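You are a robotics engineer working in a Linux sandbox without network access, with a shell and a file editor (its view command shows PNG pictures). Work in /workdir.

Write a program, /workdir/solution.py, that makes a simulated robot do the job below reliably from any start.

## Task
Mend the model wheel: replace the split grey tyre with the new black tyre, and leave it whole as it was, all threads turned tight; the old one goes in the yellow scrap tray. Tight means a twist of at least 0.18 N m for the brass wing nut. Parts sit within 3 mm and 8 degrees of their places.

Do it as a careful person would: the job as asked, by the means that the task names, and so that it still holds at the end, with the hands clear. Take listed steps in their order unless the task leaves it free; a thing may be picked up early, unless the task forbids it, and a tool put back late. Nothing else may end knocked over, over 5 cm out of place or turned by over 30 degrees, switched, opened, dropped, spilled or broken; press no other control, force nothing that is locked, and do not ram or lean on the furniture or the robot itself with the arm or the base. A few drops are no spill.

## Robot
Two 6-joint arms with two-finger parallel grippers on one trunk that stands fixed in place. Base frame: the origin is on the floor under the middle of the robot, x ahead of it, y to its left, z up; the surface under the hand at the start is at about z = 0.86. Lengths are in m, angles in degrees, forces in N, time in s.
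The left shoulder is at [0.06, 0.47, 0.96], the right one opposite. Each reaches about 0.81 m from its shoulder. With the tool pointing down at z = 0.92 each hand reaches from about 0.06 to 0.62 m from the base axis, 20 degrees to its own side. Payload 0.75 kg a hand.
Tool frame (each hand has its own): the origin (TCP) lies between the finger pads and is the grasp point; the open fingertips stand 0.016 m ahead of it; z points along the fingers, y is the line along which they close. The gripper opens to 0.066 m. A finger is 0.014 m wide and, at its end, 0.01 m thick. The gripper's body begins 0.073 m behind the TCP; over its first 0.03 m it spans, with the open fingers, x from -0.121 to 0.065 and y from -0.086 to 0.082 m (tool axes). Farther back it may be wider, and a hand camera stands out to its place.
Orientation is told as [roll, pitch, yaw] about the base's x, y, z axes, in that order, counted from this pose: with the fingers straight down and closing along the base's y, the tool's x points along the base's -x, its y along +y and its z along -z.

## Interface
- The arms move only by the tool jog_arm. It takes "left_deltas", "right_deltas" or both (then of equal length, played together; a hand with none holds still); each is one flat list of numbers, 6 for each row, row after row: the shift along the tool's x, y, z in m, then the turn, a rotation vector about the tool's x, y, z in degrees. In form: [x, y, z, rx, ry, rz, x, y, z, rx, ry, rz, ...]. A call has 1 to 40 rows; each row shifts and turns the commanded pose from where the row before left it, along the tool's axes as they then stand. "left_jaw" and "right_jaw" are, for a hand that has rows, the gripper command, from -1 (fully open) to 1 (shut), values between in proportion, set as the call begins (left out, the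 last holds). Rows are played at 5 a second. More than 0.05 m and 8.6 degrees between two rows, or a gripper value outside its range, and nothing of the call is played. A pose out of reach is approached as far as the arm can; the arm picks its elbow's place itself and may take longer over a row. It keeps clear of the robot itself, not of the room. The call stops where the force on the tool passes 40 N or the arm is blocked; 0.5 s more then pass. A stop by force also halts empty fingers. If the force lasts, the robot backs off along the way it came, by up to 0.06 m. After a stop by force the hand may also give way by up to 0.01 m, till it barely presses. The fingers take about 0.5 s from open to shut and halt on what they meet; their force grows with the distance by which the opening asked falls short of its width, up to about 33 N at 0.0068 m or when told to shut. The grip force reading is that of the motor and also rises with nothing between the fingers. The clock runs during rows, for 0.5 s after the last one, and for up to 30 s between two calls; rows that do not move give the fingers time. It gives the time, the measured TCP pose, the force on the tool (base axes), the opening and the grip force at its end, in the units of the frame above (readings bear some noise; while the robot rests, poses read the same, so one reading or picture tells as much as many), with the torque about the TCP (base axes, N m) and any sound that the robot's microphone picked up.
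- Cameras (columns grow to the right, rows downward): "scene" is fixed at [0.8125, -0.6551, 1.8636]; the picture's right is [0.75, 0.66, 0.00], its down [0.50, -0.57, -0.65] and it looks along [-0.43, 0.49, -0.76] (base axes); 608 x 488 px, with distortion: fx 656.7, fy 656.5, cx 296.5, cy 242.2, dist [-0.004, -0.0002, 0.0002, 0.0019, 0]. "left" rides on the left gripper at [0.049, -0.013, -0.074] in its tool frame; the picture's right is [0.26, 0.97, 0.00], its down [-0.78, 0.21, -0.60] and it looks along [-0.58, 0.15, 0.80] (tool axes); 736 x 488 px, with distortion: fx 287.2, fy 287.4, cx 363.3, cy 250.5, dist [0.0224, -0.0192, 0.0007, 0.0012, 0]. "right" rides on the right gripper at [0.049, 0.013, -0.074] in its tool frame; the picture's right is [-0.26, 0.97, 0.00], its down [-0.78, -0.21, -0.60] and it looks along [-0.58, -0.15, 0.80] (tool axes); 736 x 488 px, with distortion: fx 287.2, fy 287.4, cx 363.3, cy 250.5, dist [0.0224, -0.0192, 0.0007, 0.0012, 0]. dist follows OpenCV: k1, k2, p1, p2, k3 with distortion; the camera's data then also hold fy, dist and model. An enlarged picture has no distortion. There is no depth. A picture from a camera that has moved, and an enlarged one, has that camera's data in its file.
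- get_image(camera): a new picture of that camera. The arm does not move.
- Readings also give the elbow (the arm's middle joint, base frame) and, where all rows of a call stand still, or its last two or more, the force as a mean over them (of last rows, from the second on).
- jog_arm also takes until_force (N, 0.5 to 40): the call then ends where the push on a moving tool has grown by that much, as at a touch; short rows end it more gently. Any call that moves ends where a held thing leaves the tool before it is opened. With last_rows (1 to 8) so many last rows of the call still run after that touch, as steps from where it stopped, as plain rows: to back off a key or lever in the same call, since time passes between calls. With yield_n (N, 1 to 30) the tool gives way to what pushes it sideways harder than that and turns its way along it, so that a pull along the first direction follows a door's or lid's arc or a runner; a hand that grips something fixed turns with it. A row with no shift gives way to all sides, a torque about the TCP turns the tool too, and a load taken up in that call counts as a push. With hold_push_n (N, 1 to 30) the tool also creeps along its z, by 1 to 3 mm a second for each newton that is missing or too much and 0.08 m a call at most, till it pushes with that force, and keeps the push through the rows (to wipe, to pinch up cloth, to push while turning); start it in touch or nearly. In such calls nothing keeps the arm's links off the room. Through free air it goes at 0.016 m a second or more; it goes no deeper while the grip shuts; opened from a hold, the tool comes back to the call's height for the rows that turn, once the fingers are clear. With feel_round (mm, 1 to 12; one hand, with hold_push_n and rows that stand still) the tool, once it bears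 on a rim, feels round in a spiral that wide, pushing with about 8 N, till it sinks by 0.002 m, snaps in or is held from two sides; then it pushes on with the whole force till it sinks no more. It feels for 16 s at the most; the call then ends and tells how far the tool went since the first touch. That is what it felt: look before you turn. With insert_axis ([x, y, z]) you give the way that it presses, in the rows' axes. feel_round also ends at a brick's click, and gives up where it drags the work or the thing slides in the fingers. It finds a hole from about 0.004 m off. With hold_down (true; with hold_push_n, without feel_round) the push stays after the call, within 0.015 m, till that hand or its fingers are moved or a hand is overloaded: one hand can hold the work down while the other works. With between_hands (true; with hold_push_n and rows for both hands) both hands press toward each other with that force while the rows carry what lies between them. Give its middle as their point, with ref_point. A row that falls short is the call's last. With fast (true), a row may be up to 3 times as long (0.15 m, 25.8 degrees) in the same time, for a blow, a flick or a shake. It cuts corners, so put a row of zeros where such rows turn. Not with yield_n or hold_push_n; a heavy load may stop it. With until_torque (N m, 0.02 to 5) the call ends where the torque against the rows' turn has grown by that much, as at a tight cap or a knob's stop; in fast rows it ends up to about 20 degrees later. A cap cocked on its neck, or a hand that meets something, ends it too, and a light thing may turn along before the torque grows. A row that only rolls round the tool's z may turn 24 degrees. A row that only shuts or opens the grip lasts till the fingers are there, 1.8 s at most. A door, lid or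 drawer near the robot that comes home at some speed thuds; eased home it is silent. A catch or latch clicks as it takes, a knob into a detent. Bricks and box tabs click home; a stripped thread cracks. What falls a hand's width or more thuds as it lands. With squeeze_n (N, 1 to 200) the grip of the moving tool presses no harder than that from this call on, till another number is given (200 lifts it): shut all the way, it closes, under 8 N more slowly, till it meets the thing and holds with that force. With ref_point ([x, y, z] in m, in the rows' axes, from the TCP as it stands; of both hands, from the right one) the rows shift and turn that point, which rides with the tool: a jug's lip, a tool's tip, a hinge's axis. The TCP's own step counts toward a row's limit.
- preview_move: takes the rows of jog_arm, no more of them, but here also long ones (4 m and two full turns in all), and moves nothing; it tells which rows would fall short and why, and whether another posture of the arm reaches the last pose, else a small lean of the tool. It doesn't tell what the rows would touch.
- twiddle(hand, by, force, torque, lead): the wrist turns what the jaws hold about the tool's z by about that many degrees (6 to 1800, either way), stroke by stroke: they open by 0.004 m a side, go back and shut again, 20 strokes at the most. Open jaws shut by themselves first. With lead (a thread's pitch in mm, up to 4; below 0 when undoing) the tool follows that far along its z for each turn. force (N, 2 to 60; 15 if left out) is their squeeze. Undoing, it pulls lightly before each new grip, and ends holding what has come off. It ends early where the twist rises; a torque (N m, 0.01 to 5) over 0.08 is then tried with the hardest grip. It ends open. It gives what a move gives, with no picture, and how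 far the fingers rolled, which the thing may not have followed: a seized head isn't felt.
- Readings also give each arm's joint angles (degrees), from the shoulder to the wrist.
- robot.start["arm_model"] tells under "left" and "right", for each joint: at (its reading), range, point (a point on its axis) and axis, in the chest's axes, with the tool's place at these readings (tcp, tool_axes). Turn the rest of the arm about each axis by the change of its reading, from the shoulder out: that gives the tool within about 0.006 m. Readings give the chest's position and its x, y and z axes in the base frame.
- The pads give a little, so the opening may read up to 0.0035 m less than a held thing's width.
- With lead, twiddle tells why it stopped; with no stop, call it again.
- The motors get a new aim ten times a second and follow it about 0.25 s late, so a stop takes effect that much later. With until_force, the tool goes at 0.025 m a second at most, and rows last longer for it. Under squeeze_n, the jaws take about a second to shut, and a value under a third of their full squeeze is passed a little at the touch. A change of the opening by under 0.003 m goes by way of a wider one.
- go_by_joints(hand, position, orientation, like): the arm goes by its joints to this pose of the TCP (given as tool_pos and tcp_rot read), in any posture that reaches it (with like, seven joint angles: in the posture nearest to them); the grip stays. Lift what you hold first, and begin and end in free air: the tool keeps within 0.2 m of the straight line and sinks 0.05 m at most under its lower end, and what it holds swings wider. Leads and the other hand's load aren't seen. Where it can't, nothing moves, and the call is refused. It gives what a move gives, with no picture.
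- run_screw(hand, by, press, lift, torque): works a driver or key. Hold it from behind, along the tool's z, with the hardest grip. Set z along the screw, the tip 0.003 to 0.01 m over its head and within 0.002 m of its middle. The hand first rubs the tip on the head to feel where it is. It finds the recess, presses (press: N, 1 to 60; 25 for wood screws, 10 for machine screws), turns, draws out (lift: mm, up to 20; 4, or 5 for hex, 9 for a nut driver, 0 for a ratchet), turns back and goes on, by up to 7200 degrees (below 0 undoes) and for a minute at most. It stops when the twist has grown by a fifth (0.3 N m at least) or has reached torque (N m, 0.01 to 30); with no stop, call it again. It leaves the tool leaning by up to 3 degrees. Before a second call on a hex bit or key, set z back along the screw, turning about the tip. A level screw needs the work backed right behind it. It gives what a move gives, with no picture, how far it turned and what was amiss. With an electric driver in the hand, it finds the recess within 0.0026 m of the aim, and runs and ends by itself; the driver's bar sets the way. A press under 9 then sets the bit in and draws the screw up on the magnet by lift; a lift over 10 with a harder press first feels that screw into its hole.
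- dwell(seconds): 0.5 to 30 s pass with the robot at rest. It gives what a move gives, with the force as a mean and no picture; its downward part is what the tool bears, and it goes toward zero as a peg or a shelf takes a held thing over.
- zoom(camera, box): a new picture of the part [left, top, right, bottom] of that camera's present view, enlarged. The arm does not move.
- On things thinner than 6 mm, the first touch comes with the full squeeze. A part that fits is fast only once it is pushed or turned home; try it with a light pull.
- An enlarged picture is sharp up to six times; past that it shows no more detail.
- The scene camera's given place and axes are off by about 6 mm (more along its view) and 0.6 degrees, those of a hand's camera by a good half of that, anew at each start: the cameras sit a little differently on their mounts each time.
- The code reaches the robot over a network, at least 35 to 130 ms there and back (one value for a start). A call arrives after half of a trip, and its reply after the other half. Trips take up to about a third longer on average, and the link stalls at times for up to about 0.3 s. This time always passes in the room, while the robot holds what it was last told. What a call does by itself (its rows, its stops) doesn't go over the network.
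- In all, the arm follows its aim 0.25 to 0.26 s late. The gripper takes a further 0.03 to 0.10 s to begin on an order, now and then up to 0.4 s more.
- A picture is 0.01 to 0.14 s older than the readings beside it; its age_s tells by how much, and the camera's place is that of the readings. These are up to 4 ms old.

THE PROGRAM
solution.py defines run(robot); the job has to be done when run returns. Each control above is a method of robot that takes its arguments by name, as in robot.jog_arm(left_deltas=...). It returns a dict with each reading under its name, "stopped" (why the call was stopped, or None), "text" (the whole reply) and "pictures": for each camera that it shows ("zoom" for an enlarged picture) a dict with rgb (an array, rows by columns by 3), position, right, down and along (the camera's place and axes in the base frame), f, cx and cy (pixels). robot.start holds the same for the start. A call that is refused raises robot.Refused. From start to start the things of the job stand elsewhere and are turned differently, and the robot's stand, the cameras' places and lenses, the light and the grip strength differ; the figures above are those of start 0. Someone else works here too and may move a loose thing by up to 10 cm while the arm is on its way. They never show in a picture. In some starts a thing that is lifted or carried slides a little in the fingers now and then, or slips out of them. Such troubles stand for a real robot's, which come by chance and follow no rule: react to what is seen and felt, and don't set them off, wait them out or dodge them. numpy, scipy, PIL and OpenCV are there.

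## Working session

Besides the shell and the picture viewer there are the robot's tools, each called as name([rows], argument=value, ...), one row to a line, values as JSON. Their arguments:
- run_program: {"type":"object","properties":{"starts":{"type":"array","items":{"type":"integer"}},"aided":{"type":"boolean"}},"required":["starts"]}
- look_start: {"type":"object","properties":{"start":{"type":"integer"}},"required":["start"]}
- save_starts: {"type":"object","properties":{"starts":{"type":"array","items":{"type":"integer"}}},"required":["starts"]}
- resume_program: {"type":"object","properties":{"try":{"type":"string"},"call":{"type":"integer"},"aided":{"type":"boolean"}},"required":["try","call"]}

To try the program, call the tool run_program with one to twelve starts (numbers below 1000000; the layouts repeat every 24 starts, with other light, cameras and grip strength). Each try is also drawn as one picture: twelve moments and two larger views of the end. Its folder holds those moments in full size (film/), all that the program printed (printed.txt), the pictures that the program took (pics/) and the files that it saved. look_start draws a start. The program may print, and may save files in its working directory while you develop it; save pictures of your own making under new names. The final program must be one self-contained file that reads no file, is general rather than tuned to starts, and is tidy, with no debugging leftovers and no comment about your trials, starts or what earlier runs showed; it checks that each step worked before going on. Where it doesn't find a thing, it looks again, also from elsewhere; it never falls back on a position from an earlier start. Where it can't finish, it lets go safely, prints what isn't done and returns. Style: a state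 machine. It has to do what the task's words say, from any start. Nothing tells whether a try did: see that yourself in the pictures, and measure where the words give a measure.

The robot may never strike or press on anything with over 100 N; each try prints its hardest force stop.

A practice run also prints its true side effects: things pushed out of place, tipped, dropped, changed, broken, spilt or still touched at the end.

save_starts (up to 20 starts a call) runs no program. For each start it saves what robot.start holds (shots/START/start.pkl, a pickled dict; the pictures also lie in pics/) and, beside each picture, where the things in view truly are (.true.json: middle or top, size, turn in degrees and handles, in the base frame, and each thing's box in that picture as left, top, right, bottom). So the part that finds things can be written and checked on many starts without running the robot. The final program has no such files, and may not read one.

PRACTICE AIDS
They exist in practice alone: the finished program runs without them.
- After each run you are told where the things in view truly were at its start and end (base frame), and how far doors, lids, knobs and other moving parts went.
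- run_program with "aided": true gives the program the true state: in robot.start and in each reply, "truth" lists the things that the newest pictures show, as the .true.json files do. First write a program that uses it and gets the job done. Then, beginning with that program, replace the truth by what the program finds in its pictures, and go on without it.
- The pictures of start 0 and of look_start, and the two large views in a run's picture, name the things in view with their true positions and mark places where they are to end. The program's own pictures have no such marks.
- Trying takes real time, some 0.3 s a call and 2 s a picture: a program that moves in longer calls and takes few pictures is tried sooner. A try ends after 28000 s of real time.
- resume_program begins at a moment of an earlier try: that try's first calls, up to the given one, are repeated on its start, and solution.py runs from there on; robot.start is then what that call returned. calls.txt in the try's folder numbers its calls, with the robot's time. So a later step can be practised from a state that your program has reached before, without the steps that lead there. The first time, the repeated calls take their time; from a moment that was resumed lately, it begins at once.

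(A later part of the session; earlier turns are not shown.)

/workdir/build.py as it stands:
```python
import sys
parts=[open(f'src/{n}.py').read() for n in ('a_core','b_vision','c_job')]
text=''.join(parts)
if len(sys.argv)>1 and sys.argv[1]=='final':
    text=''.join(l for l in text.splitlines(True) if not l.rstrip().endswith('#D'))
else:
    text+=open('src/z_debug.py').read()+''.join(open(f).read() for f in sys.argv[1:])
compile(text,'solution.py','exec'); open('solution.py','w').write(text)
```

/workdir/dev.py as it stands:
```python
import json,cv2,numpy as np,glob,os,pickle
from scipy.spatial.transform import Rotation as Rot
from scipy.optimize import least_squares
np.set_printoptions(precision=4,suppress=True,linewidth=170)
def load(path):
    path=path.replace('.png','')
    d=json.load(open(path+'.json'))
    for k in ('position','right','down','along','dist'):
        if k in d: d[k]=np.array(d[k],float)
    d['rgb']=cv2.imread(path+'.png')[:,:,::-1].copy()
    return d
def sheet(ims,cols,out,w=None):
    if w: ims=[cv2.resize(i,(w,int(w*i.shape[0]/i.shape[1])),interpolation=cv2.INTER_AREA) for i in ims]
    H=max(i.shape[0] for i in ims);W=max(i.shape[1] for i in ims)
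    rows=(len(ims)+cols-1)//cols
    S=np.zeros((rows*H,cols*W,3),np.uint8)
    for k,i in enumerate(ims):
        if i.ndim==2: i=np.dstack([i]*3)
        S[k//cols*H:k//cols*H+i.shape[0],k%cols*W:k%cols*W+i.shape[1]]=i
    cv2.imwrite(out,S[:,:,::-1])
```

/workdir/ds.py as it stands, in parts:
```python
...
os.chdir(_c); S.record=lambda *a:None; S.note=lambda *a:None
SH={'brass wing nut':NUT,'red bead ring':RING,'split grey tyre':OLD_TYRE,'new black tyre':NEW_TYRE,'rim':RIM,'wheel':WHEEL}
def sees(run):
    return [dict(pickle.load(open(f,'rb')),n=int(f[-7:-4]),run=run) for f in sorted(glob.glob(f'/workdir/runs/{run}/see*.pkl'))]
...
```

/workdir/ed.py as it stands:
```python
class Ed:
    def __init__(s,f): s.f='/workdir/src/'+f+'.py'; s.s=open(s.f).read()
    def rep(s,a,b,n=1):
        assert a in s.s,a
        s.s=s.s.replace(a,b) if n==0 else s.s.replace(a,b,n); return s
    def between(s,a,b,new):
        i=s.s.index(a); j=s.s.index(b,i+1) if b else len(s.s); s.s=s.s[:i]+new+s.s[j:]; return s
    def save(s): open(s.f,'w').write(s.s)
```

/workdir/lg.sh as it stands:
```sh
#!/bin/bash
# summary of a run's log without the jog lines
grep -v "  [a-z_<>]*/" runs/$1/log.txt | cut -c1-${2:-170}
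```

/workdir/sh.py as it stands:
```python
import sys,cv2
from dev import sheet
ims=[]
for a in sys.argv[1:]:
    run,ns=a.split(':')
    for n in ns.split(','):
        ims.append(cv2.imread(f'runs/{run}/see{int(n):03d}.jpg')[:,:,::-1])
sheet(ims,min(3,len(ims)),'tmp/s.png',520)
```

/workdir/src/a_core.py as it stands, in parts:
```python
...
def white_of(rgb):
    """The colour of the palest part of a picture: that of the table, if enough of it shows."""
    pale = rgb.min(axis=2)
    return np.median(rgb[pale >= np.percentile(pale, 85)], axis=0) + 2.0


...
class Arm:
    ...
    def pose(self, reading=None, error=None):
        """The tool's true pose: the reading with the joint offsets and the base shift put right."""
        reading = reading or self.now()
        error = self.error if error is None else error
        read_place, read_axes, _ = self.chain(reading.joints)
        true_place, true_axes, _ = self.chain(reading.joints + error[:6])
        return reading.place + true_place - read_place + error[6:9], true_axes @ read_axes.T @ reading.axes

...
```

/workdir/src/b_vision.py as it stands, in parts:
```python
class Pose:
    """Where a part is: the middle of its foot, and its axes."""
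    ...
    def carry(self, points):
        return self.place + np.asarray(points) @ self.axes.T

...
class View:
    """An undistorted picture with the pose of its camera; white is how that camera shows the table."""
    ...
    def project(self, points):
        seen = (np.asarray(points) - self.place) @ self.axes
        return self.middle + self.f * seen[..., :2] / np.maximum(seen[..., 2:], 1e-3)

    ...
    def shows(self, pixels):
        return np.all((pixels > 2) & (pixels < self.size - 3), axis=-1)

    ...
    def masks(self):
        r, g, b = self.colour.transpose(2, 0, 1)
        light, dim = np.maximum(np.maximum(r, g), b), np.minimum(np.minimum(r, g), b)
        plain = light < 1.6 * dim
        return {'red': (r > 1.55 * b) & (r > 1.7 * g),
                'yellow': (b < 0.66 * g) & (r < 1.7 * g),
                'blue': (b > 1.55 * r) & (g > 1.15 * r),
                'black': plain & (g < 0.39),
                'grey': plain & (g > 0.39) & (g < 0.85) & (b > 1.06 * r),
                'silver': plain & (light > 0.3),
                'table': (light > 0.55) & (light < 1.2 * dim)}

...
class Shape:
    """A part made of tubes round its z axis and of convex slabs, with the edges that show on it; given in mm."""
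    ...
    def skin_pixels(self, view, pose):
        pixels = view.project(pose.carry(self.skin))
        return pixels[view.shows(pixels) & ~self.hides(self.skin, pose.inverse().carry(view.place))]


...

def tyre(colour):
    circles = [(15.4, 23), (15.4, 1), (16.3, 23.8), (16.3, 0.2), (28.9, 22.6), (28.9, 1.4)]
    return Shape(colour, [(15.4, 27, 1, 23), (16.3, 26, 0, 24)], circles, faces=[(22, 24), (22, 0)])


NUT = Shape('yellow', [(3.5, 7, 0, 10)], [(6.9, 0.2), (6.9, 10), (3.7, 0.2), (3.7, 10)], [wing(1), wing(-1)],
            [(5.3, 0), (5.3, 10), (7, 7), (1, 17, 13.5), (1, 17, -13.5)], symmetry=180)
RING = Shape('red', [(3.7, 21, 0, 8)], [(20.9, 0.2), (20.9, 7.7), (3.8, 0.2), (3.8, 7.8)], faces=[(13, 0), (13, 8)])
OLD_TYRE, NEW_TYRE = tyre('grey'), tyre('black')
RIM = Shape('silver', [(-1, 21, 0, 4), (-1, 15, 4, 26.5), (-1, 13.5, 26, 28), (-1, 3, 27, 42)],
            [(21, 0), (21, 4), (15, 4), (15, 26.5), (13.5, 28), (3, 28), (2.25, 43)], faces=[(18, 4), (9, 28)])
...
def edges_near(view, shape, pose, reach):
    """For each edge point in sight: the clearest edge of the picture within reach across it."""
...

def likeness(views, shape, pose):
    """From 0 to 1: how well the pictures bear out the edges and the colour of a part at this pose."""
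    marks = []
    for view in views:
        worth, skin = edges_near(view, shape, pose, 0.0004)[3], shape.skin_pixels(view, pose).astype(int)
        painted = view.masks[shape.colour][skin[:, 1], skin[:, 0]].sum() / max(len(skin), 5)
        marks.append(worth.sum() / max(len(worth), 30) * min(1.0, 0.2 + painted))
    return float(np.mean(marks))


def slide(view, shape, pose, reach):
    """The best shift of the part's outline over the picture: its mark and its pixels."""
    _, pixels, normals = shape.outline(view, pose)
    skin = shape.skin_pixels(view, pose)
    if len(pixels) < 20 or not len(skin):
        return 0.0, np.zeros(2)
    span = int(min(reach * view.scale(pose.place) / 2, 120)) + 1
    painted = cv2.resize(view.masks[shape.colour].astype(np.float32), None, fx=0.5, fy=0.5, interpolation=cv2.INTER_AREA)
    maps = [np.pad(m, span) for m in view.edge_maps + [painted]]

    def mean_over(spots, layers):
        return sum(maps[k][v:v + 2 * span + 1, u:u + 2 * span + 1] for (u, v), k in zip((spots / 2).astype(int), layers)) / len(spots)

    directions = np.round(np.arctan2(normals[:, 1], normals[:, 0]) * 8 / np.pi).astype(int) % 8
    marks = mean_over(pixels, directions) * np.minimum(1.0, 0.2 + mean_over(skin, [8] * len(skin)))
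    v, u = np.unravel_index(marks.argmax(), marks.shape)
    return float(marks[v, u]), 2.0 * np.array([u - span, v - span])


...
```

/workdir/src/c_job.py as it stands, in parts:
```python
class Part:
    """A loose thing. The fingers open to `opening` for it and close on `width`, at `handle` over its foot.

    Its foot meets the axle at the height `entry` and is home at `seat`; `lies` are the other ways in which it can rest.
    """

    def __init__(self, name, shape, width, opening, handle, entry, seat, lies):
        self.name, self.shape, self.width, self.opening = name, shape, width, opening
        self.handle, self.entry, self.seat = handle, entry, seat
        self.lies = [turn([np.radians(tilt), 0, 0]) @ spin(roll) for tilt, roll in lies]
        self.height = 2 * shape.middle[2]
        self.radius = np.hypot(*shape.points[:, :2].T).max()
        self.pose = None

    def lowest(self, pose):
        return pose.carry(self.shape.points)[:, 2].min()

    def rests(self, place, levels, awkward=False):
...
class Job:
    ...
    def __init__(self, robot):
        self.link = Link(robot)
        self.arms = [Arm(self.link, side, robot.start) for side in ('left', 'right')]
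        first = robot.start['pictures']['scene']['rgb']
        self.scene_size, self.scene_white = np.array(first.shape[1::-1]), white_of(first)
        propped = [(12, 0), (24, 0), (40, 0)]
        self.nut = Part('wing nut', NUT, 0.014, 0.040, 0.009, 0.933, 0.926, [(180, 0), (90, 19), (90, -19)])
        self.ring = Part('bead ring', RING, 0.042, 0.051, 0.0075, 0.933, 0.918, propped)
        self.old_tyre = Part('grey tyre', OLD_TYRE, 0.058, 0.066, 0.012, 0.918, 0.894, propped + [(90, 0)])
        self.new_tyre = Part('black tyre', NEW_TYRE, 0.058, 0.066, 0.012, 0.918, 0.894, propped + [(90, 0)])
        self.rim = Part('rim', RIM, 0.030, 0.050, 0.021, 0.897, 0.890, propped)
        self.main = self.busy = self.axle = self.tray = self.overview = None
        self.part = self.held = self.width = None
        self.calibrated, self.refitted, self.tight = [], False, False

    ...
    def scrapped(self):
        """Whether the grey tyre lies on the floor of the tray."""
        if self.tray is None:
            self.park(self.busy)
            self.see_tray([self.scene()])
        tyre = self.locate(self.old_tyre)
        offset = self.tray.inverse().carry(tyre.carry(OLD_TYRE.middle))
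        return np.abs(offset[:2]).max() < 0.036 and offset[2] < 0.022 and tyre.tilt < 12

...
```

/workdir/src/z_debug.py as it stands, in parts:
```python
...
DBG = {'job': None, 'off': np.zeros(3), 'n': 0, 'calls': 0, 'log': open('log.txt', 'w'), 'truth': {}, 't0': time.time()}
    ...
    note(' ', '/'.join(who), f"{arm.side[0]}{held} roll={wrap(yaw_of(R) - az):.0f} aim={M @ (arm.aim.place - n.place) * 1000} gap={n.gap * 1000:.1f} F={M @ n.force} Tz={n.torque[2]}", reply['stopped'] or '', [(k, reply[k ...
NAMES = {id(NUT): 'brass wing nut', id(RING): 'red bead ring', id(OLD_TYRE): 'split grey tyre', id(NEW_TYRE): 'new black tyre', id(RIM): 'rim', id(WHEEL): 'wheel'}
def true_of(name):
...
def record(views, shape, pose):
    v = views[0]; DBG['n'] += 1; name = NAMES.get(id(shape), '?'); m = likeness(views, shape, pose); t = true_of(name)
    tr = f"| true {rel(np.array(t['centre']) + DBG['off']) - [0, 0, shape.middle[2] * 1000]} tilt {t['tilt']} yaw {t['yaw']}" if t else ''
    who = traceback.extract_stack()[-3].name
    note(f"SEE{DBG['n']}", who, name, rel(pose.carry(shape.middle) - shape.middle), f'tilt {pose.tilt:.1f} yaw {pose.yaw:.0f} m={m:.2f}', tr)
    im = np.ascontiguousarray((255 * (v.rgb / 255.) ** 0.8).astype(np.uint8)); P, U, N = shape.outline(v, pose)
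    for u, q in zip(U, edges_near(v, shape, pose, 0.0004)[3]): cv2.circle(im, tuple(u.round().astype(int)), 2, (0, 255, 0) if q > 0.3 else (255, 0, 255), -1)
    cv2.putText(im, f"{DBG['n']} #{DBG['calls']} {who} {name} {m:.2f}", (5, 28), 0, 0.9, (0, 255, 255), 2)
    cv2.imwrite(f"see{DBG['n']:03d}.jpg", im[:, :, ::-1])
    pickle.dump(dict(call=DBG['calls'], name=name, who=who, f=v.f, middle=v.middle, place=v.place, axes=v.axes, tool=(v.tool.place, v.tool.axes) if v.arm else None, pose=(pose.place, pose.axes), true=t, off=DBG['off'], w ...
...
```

View /workdir/tmp/s.png

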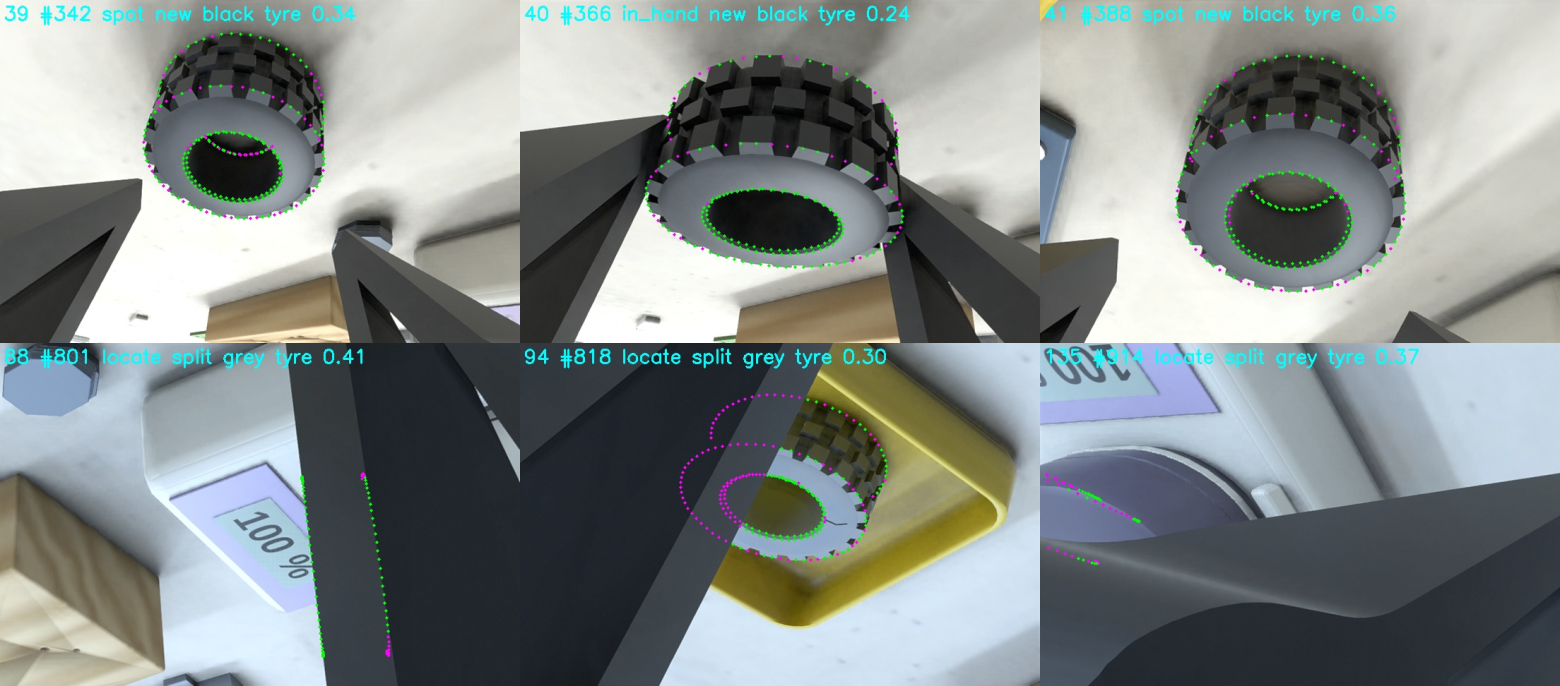

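```bash
cd /workdir && cat > t21.py <<'EOF'
from ds import *
from dev import sheet
ims=[]
for run in ['028_start5','028_start11','028_start14']:
    fs=[(f,json.load(open(f))) for f in sorted(glob.glob(f'runs/{run}/pics/*zoom.json'))]
    fs=[(f,j) for f,j in fs if j['position'][2]>1.5]
    fmin=min(j['f'] for f,j in fs); fs=[(f,j) for f,j in fs if j['f']<fmin*1.05]
    W=white_of(cv2.imread(f'runs/{run}/pics/000_scene.png')[:,:,::-1])
    f,j=fs[len(fs)//2 if run!='028_start5' else -1]
    v=View(dict(rgb=cv2.imread(f[:-5]+'.png')[:,:,::-1].copy(),**{k:j[k] for k in('f','cx','cy','position','right','down','along')}),W)
    print(run,f,v.rgb.shape,v.white)
    c=v.project([.45,0.03,.87]).astype(int); s=np.s_[max(c[1]-200,0):c[1]+200,max(c[0]-260,0):c[0]+260]
    m=np.dstack([v.masks['black'],v.masks['grey'],v.masks['table']*0.4]).astype(float)*255
    ims+=[v.rgb[s],m[s].astype(np.uint8)]
sheet(ims[0::2]+ims[1::2],3,'tmp/s.png',520)
EOF
python3 t21.py
```

```text
028_start5 runs/028_start5/pics/982_zoom.json (486, 608, 3) [234.2288 249.     260.6059]Traceback (most recent call last):
  File "/workdir/t21.py", line 7, in <module>
    fmin=min(j['f'] for f,j in fs); fs=[(f,j) for f,j in fs if j['f']<fmin*1.05]
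ValueError: min() iterable argument is empty
```

View /workdir/tmp/s.png

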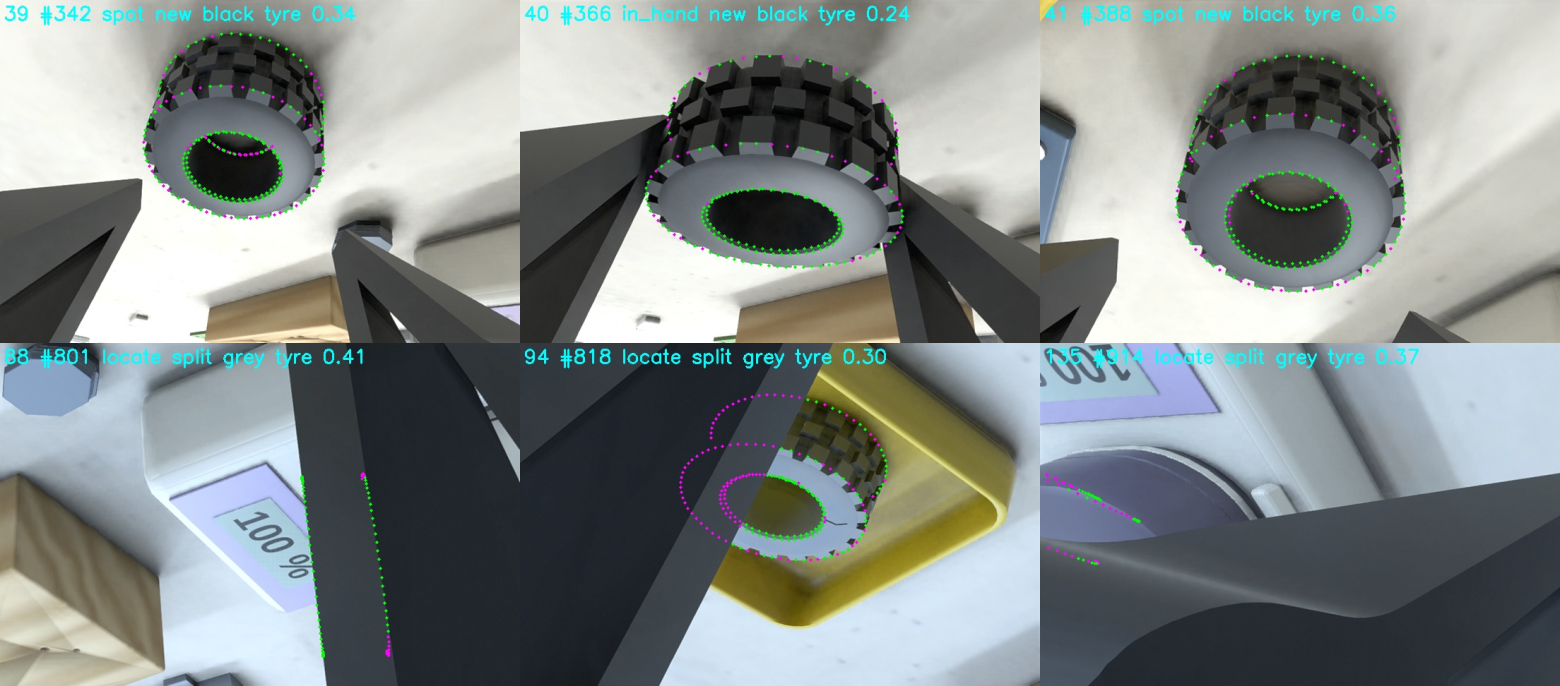

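```bash
cd /workdir && ls runs/028_start11 | grep -v "^see\|^state"; ls runs/028_start11/pics | wc -l;  ls runs/028_start11/pics | head -8; for r in runs/028_*; do echo $r $(ls $r/pics | wc -l) $(ls $r/see*.jpg | wc -l); done; df -h /workdir | tail -1; du -sh runs
```

```text
calls.txt
film
film.png
log.txt
pics
printed.txt
solution.py
190
000_left.json
000_left.png
000_right.json
000_right.png
000_scene.json
000_scene.png
004_zoom.json
004_zoom.png
runs/028_start11 190 71
runs/028_start14 240 93
runs/028_start2 190 76
runs/028_start20 182 69
runs/028_start3 208 83
runs/028_start5 370 144
runs/028_start6 170 66
runs/028_start8 190 76
/dev/vda        252G  2.7G   79G   4% /
1.1G	runs
```

```bash
cd /workdir && cat runs/028_start11/pics/004_zoom.json | head -30 | tr -d '\n '; echo; python3 - <<'EOF'
import json,glob
print(sorted({round(json.load(open(f))['position'][2],1) for f in glob.glob('/workdir/runs/028_start11/pics/*zoom.json')}))
EOF
sed -i "s/j\['position'\]\[2\]>1.5/j['position'][2]>1.2/" t21.py && python3 t21.py
```

```text
{"position":[0.9431,0.0584,1.47],"right":[-0.0321,0.9995,0.0],"down":[0.5833,0.0187,-0.8121],"along":[-0.8117,-0.0261,-0.5836],"f":621.8,"cx":297.5,"cy":241.3,"age_s":0.072}
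[0.9, 1.0, 1.1, 1.5]
028_start5 runs/028_start5/pics/982_zoom.json (486, 608, 3) [234.2288 249.     260.6059]
028_start11 runs/028_start11/pics/375_zoom.json (486, 608, 3) [238.9134 229.     219.0866]
028_start14 runs/028_start14/pics/480_zoom.json (486, 608, 3) [257. 257. 257.]
```

View /workdir/tmp/s.png

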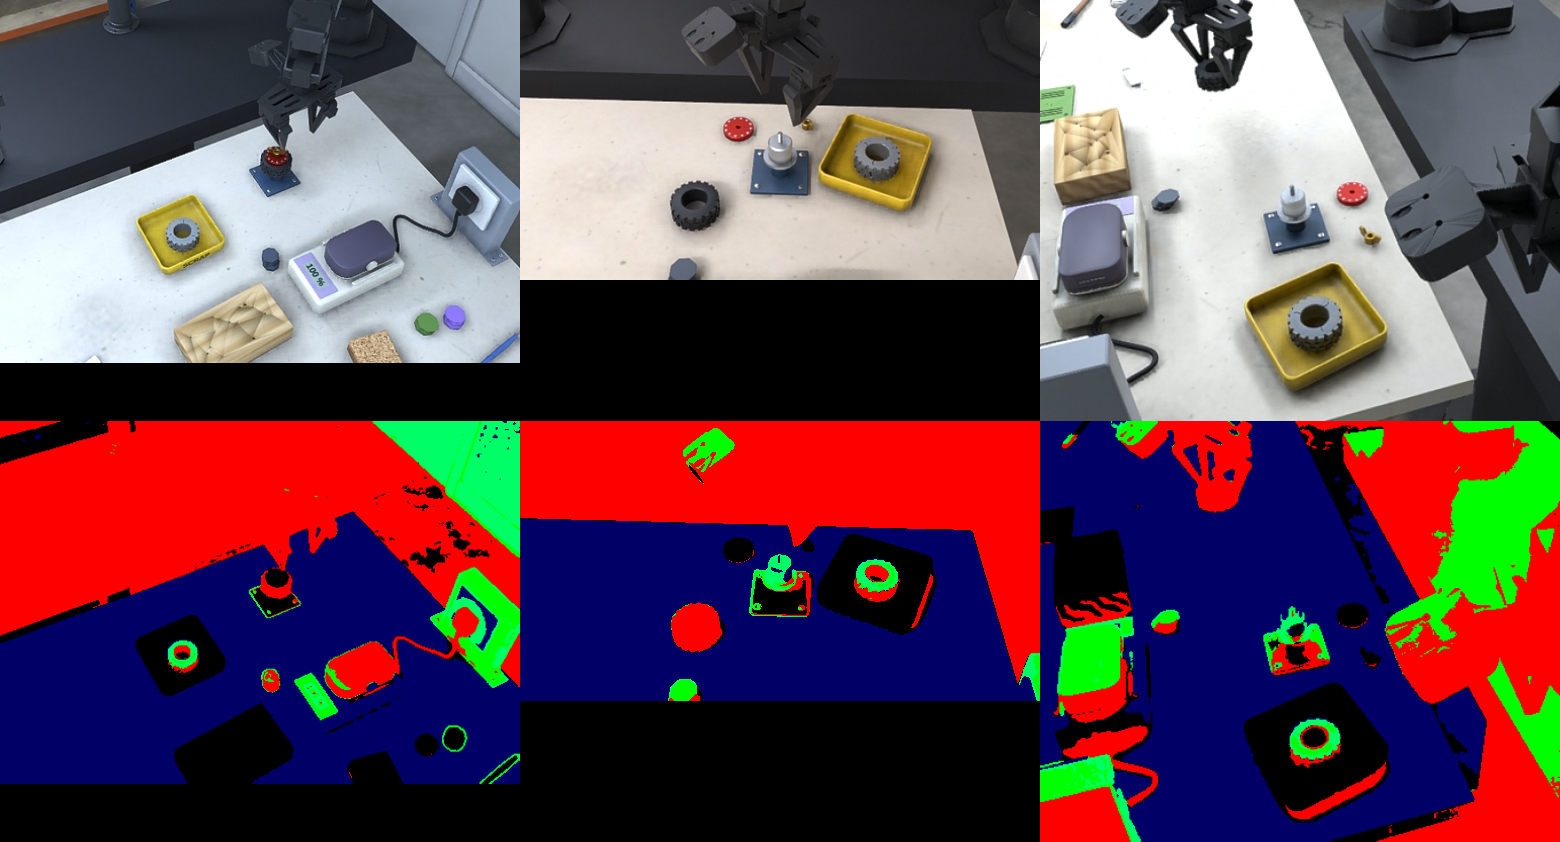

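```bash
cd /workdir && cat > /tmp/e.py <<'EOF'
from ed import Ed
e=Ed('b_vision')
e.rep('''        plain = light < 1.6 * dim
''','''        plain = light < 1.6 * dim
        black, grey = plain & (g < 0.39), plain & (g >= 0.39) & (g < 0.85) & (b > 1.06 * r)
''')
e.rep('''                'blue': (b > 1.55 * r) & (g > 1.15 * r),
                'black': plain & (g < 0.39),
                'grey': plain & (g > 0.39) & (g < 0.85) & (b > 1.06 * r),
''','''                'black': black,
                'grey': grey,
                'rubber': black | grey,
''')
e.between("def tyre(colour):","NUT = Shape","")
e.rep('''OLD_TYRE, NEW_TYRE = tyre('grey'), tyre('black')
''','''TYRE = Shape('rubber', [(15.4, 27, 1, 23), (16.3, 26, 0, 24)],
             [(15.4, 23), (15.4, 1), (16.3, 23.8), (16.3, 0.2), (28.9, 22.6), (28.9, 1.4)], faces=[(22, 24), (22, 0)])
''')
e.between("def likeness(","def slide(",'''def tinted(view, shape, pose, colour):
    """From 0.2 to 1: how much of the part's faces shows this colour."""
    skin = shape.skin_pixels(view, pose).astype(int)
    return min(1.0, 0.2 + view.masks[colour][skin[:, 1], skin[:, 0]].sum() / max(len(skin), 5))


def likeness(views, shape, pose):
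    """From 0 to 1: how well the pictures bear out a part at this pose, by edges of all directions and by colour."""
    marks = []
    for view in views:
        _, _, normals, worth = edges_near(view, shape, pose, 0.0004)
        spread = np.linalg.eigvalsh(normals.T @ (normals * worth[:, None]))[0] / (worth.sum() + 1e-9)
        framed = view.shows(view.project(pose.carry(shape.points))).mean()
        marks.append(worth.sum() / max(len(worth), 30) * np.clip(spread / 0.15, 0, 1) * min(1.0, framed / 0.8)
                     * tinted(view, shape, pose, shape.colour))
    return float(np.mean(marks))


''')
e.save()
e=Ed('c_job')
e.rep('''    Its foot meets the axle at the height `entry` and is home at `seat`; `lies` are the other ways in which it can rest.
    """

    def __init__(self, name, shape, width, opening, handle, entry, seat, lies):
        self.name, self.shape, self.width, self.opening = name, shape, width, opening
''','''    Its foot meets the axle at the height `entry` and is home at `seat`; `lies` are the other ways in which it can rest.
    `tint` is the colour that tells it from a part of the same shape.
    """

    def __init__(self, name, shape, width, opening, handle, entry, seat, lies, tint=None):
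        self.name, self.shape, self.width, self.opening, self.tint = name, shape, width, opening, tint
''')
e.rep("OLD_TYRE, 0.058, 0.066, 0.012, 0.918, 0.894, propped + [(90, 0)])","TYRE, 0.058, 0.066, 0.012, 0.918, 0.894, propped + [(90, 0)], 'grey')")
e.rep("NEW_TYRE, 0.058, 0.066, 0.012, 0.918, 0.894, propped + [(90, 0)])","TYRE, 0.058, 0.066, 0.012, 0.918, 0.894, propped + [(90, 0)], 'black')")
e.rep("OLD_TYRE.middle","TYRE.middle")
e.save()
e=Ed('z_debug')
e.rep("id(OLD_TYRE): 'split grey tyre', id(NEW_TYRE): 'new black tyre', ","id(TYRE): 'tyre', ")
e.rep("name = NAMES.get(id(shape), '?');","name = NAMES.get(id(shape), '?'); name = DBG['job'].part.name if name == 'tyre' else name;")
e.save()
EOF
PYTHONPATH=. python3 /tmp/e.py && grep -n "blue" src/*.py | grep -v x_expl; python3 build.py && sed -i "s/'split grey tyre':OLD_TYRE,'new black tyre':NEW_TYRE/'split grey tyre':TYRE,'new black tyre':TYRE,'grey tyre':TYRE,'black tyre':TYRE/" ds.py && cat > t22.py <<'EOF'
from ds import *
import collections
R=collections.defaultdict(list)
for run in sorted(os.path.basename(r) for r in glob.glob('runs/02[78]_*')):
    for d in sees(run):
        if not d['true'] or d['name'] not in SH: continue
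        try: v=view(d)
        except Exception as e: continue
        sh=SH[d['name']]; p=Pose(*d['pose'])
        err=np.linalg.norm(p.carry(sh.middle)-d['true']['centre']-d['off'])
        m=likeness([v],sh,p); t=tinted(v,sh,p,'grey' if 'grey' in d['name'] else 'black') if 'tyre' in d['name'] else 1
        R[d['name'],d['who'],err<0.012].append((round(m,2),round(m*t,2),round(d['m'],2),run[-7:],d['n']))
for k in sorted(R):
    L=sorted(R[k]); print(k,len(L),*(L[:3] if k[2] else L[-4:]))
EOF
python3 t22.py
```

```text
('brass wing nut', 'in_hand', np.True_) 30 (0.66, 0.66, 0.66, 'start20', 51) (0.68, 0.68, 0.68, 'start11', 54) (0.68, 0.68, 0.68, 'start20', 50)
('brass wing nut', 'see_nut', np.True_) 305 (0.44, 0.44, 0.41, '_start1', 74) (0.49, 0.49, 0.49, '_start3', 79) (0.6, 0.6, 0.6, '_start2', 28)
('brass wing nut', 'spot', np.True_) 35 (0.58, 0.58, 0.58, '_start3', 65) (0.58, 0.58, 0.58, '_start3', 81) (0.58, 0.58, 0.58, 'start11', 52)
('new black tyre', 'calibrate', np.True_) 8 (0.05, np.float64(0.04), 0.67, 'start14', 49) (0.07, np.float64(0.05), 0.57, 'start14', 50) (0.07, np.float64(0.06), 0.66, 'start14', 51)
('new black tyre', 'in_hand', np.True_) 21 (0.54, 0.54, 0.54, '_start2', 51) (0.55, 0.55, 0.55, '_start2', 48) (0.57, 0.57, 0.57, '_start3', 59)
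('new black tyre', 'locate', np.False_) 23 (0.14, np.float64(0.1), 0.12, '_start5', 49) (0.14, 0.14, 0.25, '_start3', 48) (0.23, np.float64(0.23), 0.24, '_start5', 48) (0.24, 0.24, 0.24, 'start20', 36)
('new black tyre', 'locate', np.True_) 11 (0.31, 0.31, 0.31, '_start3', 47) (0.57, 0.57, 0.57, '_start8', 47) (0.57, 0.57, 0.57, 'start20', 37)
('new black tyre', 'spot', np.False_) 4 (0.05, np.float64(0.02), 0.06, '_start1', 90) (0.05, np.float64(0.02), 0.07, '_start1', 86) (0.06, np.float64(0.02), 0.06, '_start1', 94) (0.06, np.float64(0.02), 0.07, '_start1', 82)
('new black tyre', 'spot', np.True_) 25 (0.09, np.float64(0.05), 0.1, '_start1', 78) (0.45, np.float64(0.33), 0.33, 'start20', 42) (0.48, np.float64(0.42), 0.42, '_start5', 55)
('new black tyre', 'take', np.True_) 8 (0.04, np.float64(0.03), 0.65, 'start14', 53) (0.07, np.float64(0.05), 0.6, 'start14', 55) (0.08, np.float64(0.06), 0.58, 'start14', 54)
('red bead ring', 'calibrate', np.False_) 6 (0.41, 0.41, 0.41, '_start2', 14) (0.44, 0.44, 0.44, '_start6', 2) (0.45, 0.45, 0.45, '_start1', 12) (0.46, 0.46, 0.46, '_start6', 13)
('red bead ring', 'calibrate', np.True_) 42 (0.01, 0.01, 0.65, '_start2', 3) (0.03, 0.03, 0.65, '_start2', 15) (0.04, 0.04, 0.65, 'start14', 3)
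('red bead ring', 'in_hand', np.True_) 44 (0.77, 0.77, 0.77, '_start3', 29) (0.79, 0.79, 0.79, '_start1', 40) (0.79, 0.79, 0.79, '_start1', 58)
('red bead ring', 'locate', np.True_) 3 (0.78, 0.78, 0.78, 'start20', 44) (0.83, 0.83, 0.83, 'start14', 68) (0.84, 0.84, 0.84, 'start14', 65)
('red bead ring', 'spot', np.False_) 1 (0.01, 0.01, 0.01, 'start20', 43)
('red bead ring', 'spot', np.True_) 58 (0.61, 0.61, 0.61, '_start3', 82) (0.62, 0.62, 0.62, '_start1', 88) (0.62, 0.62, 0.62, 'start11', 69)
('red bead ring', 'undo_nut', np.True_) 12 (0.33, 0.33, 0.33, '_start3', 25) (0.36, 0.36, 0.36, 'start14', 26) (0.38, 0.38, 0.38, '_start2', 26)
('rim', 'spot', np.True_) 10 (0.59, 0.59, 0.59, '_start3', 56) (0.62, 0.62, 0.62, '_start1', 51) (0.64, 0.64, 0.64, '_start8', 48)
('split grey tyre', 'calibrate', np.False_) 2 (0.27, 0.27, 0.27, '_start5', 44) (0.29, 0.29, 0.29, '_start5', 36)
('split grey tyre', 'calibrate', np.True_) 14 (0.03, np.float64(0.01), 0.52, '_start8', 37) (0.03, np.float64(0.01), 0.52, '_start8', 38) (0.04, np.float64(0.02), 0.54, '_start8', 36)
('split grey tyre', 'in_hand', np.False_) 3 (0.6, np.float64(0.12), 0.26, '_start5', 88) (0.6, np.float64(0.12), 0.38, '_start5', 90) (0.61, np.float64(0.3), 0.48, '_start5', 85)
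('split grey tyre', 'in_hand', np.True_) 28 (0.53, np.float64(0.5), 0.53, 'start20', 34) (0.55, 0.55, 0.55, 'start11', 35) (0.56, np.float64(0.54), 0.5, '_start1', 46)
('split grey tyre', 'locate', np.False_) 151 (0.21, 0.21, 0.21, '_start5', 98) (0.21, 0.21, 0.21, '_start5', 120) (0.23, np.float64(0.05), 0.23, '_start5', 96) (0.63, np.float64(0.16), 0.63, '_start5', 83)
('split grey tyre', 'locate', np.True_) 11 (0.37, np.float64(0.3), 0.3, '_start5', 94) (0.54, 0.54, 0.54, '_start5', 115) (0.54, 0.54, 0.54, '_start5', 144)
('split grey tyre', 'spot', np.False_) 6 (0.19, np.float64(0.06), 0.05, '_start5', 91) (0.56, np.float64(0.3), 0.56, '_start5', 86) (0.58, np.float64(0.23), 0.52, '_start5', 84) (0.66, np.float64(0.13), 0.51, '_start5', 87)
('split grey tyre', 'spot', np.True_) 32 (0.34, np.float64(0.21), 0.34, 'start20', 35) (0.41, 0.41, 0.41, '_start3', 32) (0.46, np.float64(0.45), 0.46, 'start20', 32)
('split grey tyre', 'take', np.True_) 16 (0.03, np.float64(0.01), 0.5, '_start8', 42) (0.04, np.float64(0.02), 0.52, '_start8', 41) (0.04, np.float64(0.02), 0.55, '_start8', 40)
```

```bash
cd /workdir && python3 sh.py 028_start20:35,32 028_start3:32,47,79,25; ./lg.sh 028_start3 150 | sed -n '/== fit_tyre call 378/,/== fit_tyre call 485/p' | head -20
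```

```text
#378 == fit_tyre call 378 t=447 real=487
#380 SEE47 locate new black tyre [ 91.9 -20.9 864. ] tilt 0.3 yaw -0 m=0.31 | true [ 91.  -25.  860.1] tilt 0 yaw -75.0
#381 SEE48 locate new black tyre [231.1  76.  873.2] tilt 41.4 yaw 1 m=0.25 | true [ 91.  -25.  860.1] tilt 0 yaw -75.0
#382 SEE49 locate new black tyre [156.1 -92.9 876.6] tilt 90.7 yaw 179 m=0.10 | true [ 91.  -25.  860.1] tilt 0 yaw -75.0
#386 SEE50 locate new black tyre [226.5  53.5 875.6] tilt 23.7 yaw 29 m=0.21 | true [ 91.  -25.  860.1] tilt 0 yaw -75.0
#388 SEE51 locate new black tyre [ 328.3 -151.2  875. ] tilt 21.9 yaw 90 m=0.22 | true [ 91.  -25.  860.1] tilt 0 yaw -75.0
#390 SEE52 locate new black tyre [  33.2 -105.2  877.9] tilt 91.4 yaw -104 m=0.14 | true [ 91.  -25.  860.1] tilt 0 yaw -75.0
#396 SEE53 locate new black tyre [ 28.2 -10.7 910.7] tilt 91.9 yaw -152 m=0.09 | true [ 91.  -25.  860.1] tilt 0 yaw -75.0
#398 SEE54 locate new black tyre [ 13.   32.7 880.8] tilt 89.1 yaw -0 m=0.12 | true [ 91.  -25.  860.1] tilt 0 yaw -75.0
#399 SEE55 locate new black tyre [ 91.4 -22.6 862. ] tilt 0.4 yaw -2 m=0.51 | true [ 91.  -25.  860.1] tilt 0 yaw -75.0
#403 SEE56 spot rim [ -0.2  -0.2 889.9] tilt 0.5 yaw 1 m=0.59 | true [  0.    0.  889.5] tilt 0 yaw -57.0
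#406 grasp black tyre right roll -10.8 lean 0. cost 0.8924
#411 SEE57 spot new black tyre [ 91.8 -23.6 860.1] tilt 0.4 yaw -2 m=0.55 | true [ 91.  -25.  860.1] tilt 0 yaw -75.0
#436 SEE58 in_hand new black tyre [ 89.8 -23.7 879.1] tilt 0.6 yaw -1 m=0.58 | true [ 89.  -25.  879.1] tilt 1 yaw -74.0
#436 held black tyre [ 1.  -0.3 20. ] [-0.9 -0.1] -148.5
#441 SEE59 in_hand new black tyre [ -0.5  -0.7 956.9] tilt 5.6 yaw 18 m=0.57 | true [ -1.    0.  957.1] tilt 5 yaw -55.0
#441 held black tyre [ 1.  -0.3 20. ] [-0.8 -0.1] -148.5
#480 came to 0.8944
#485 SEE60 spot new black tyre [  0.4   0.3 893.8] tilt 0.8 yaw 17 m=0.49 | true [  0.    0.  894.1] tilt 0 yaw -55.0
#485 == fit_tyre call 485 t=557 real=602
```

View /workdir/tmp/s.png

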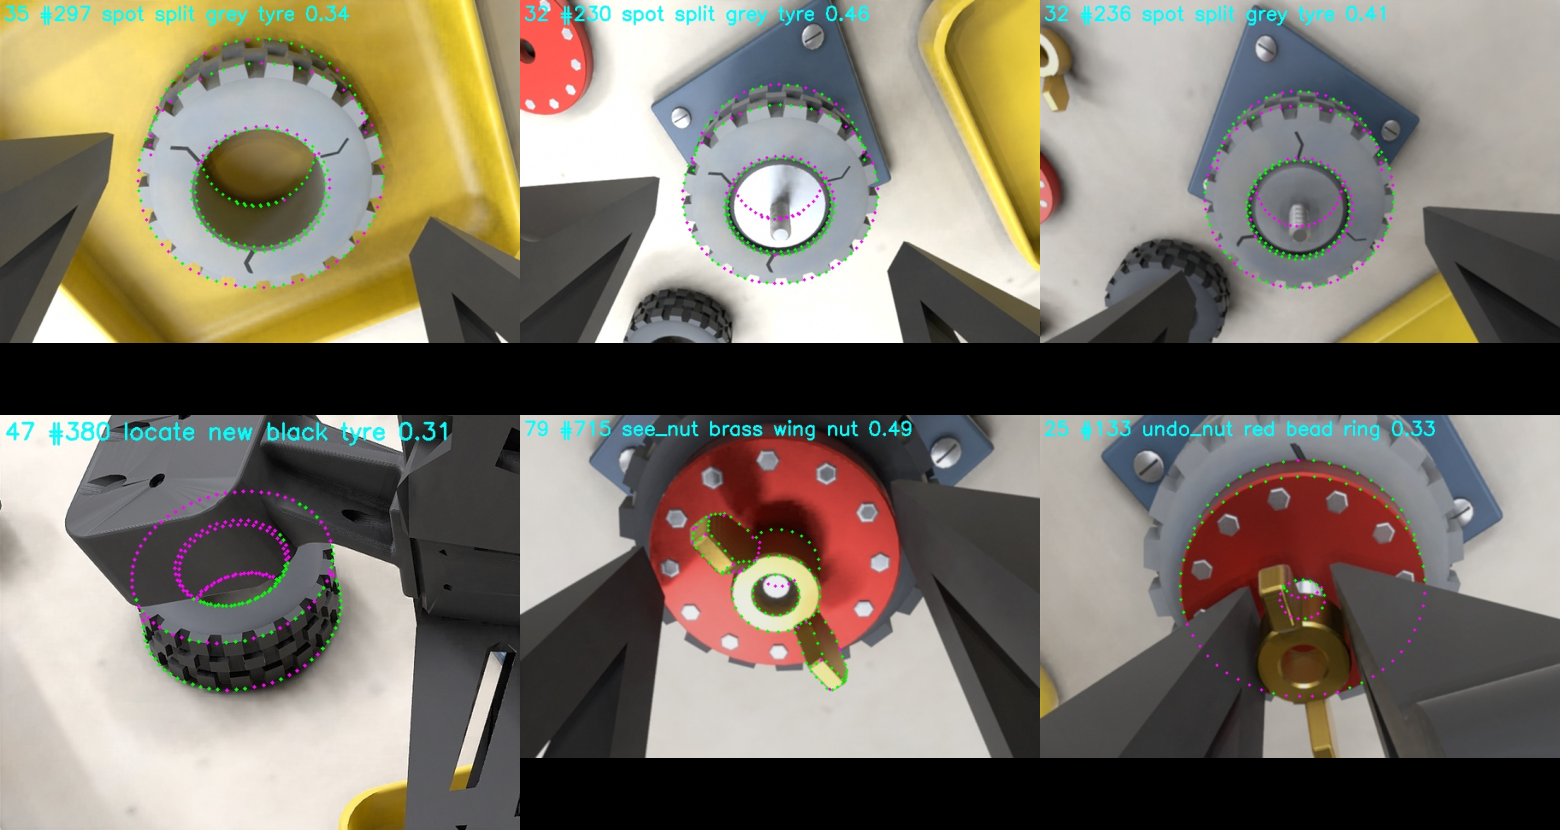

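```bash
cd /workdir && cat > /tmp/e.py <<'EOF'
from ed import Ed
e=Ed('a_core')
e.between("def white_of(rgb):","class Reading",'''def white_of(rgb):
    """The colour of the palest part of a picture, which is the table's; the cast is taken from where it isn't burnt out."""
    pale = rgb.min(axis=2)
    level, cast = (np.median(rgb[p >= np.percentile(p, share)], axis=0) + 2.0
                   for p, share in ((pale, 85), (pale * (rgb.max(axis=2) < 250), 92)))
    return cast * level[1] / cast[1]


''')
e.save()
EOF
PYTHONPATH=. python3 /tmp/e.py; python3 build.py; cat > t23.py <<'EOF'
from ds import *
for s in range(24):
    out=[]
    for c in('scene','left','right'):
        f=glob.glob(f'shots/{s}/pics/*{c}.png')[0]; rgb=cv2.imread(f)[:,:,::-1]
        pale=rgb.min(axis=2); o=np.median(rgb[pale>=np.percentile(pale,85)],axis=0)+2; w=white_of(rgb)
        if abs(o[2]/o[0]-w[2]/w[0])>0.02: out.append(f'{c} {o} -> {w}')
    if out: print(s,*out)
for run in sorted(os.path.basename(r) for r in glob.glob('runs/02[78]_*')):
    L={'grey':[],'black':[]}
    for d in sees(run):
        if not d['true'] or 'tyre' not in d['name'] or d['who'] not in('spot','in_hand','locate'): continue
        v=view(d); p=Pose(*d['pose'])
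        if np.linalg.norm(p.carry(TYRE.middle)-d['true']['centre']-d['off'])>0.012 or d['m']<.2: continue
        k=TYRE.skin_pixels(v,p).astype(int); c=np.median(v.colour[k[:,1],k[:,0]],axis=0)
        L['grey' if 'grey' in d['name'] else 'black'].append(f"{c[1]:.2f}/{c[2]/c[0]:.2f}"+'s'*(not d['tool']))
    print(run,'G',*L['grey'][:8],'| B',*L['black'][:8])
EOF
python3 t23.py
```

```text
0 right [257. 250. 233.] -> [265.4 250.  231.4]
4 right [256. 254. 235.] -> [265.1 254.  235.1]
20 right [257. 257. 256.] -> [261.2 257.  245.3]
21 right [257. 256. 255.] -> [261.4 256.  246.4]
027_start1 G 0.56/1.20 0.46/1.16 0.44/1.18 0.72/1.19s | B 0.27/1.25s 0.29/1.20 0.24/1.19 0.21/1.18 0.26/1.18
027_start2 G 0.60/1.20 0.45/1.19 0.43/1.15 | B
027_start5 G 0.59/1.23 0.43/1.23 0.66/1.23 0.64/1.26 0.56/1.21 0.52/1.24 | B
027_start6 G 0.61/1.17 0.49/1.20 0.49/1.16 | B
028_start11 G 0.54/1.21 0.47/1.19 0.46/1.17 0.83/1.19 0.71/1.21s | B 0.31/1.25s 0.42/1.17 0.52/1.15 0.41/1.18 0.27/1.27s 0.30/1.21 0.29/1.19 0.29/1.19
028_start14 G 0.55/1.21 0.44/1.22 0.46/1.22 0.68/1.19 0.72/1.22s | B 0.39/1.22s 0.23/1.27 0.16/1.30 0.23/1.31 0.37/1.24 0.34/1.25 0.36/1.24 0.34/1.26
028_start2 G 0.56/1.17 0.45/1.19 0.43/1.15 0.65/1.17 0.67/1.21s | B 0.33/1.22s 0.23/1.25 0.21/1.24 0.24/1.26 0.29/1.21 0.24/1.18 0.27/1.19 0.31/1.23
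028_start20 G 0.66/1.13 0.48/1.14 0.54/1.14 0.87/1.12 0.71/1.19s | B 0.36/1.18s 0.39/1.17 0.41/1.15 0.39/1.16 0.37/1.16
028_start3 G 0.57/1.17 0.50/1.15 0.65/1.17 0.68/1.17 0.47/1.14 0.57/1.15 0.72/1.18 0.75/1.17s | B 0.19/1.02s 0.38/1.19s 0.26/1.21 0.24/1.23 0.19/1.21 0.24/1.24
028_start5 G 0.61/1.23 0.47/1.20 0.65/1.23 0.65/1.23 0.49/1.23 0.54/1.14 0.74/1.18 0.69/1.20 | B 0.26/1.33s 0.29/1.29 0.32/1.25 0.29/1.24 0.32/1.28
028_start6 G 0.61/1.20 0.47/1.20 0.51/1.17 0.74/1.18 0.75/1.22s | B 0.29/1.29s 0.29/1.20 0.26/1.20 0.26/1.19 0.32/1.20
028_start8 G 0.53/1.25 0.51/1.17 0.58/1.24 0.72/1.21 0.57/1.20 0.48/1.16 0.81/1.18 0.69/1.20s | B 0.29/1.21s 0.29/1.22 0.21/1.24 0.20/1.24 0.24/1.25
```

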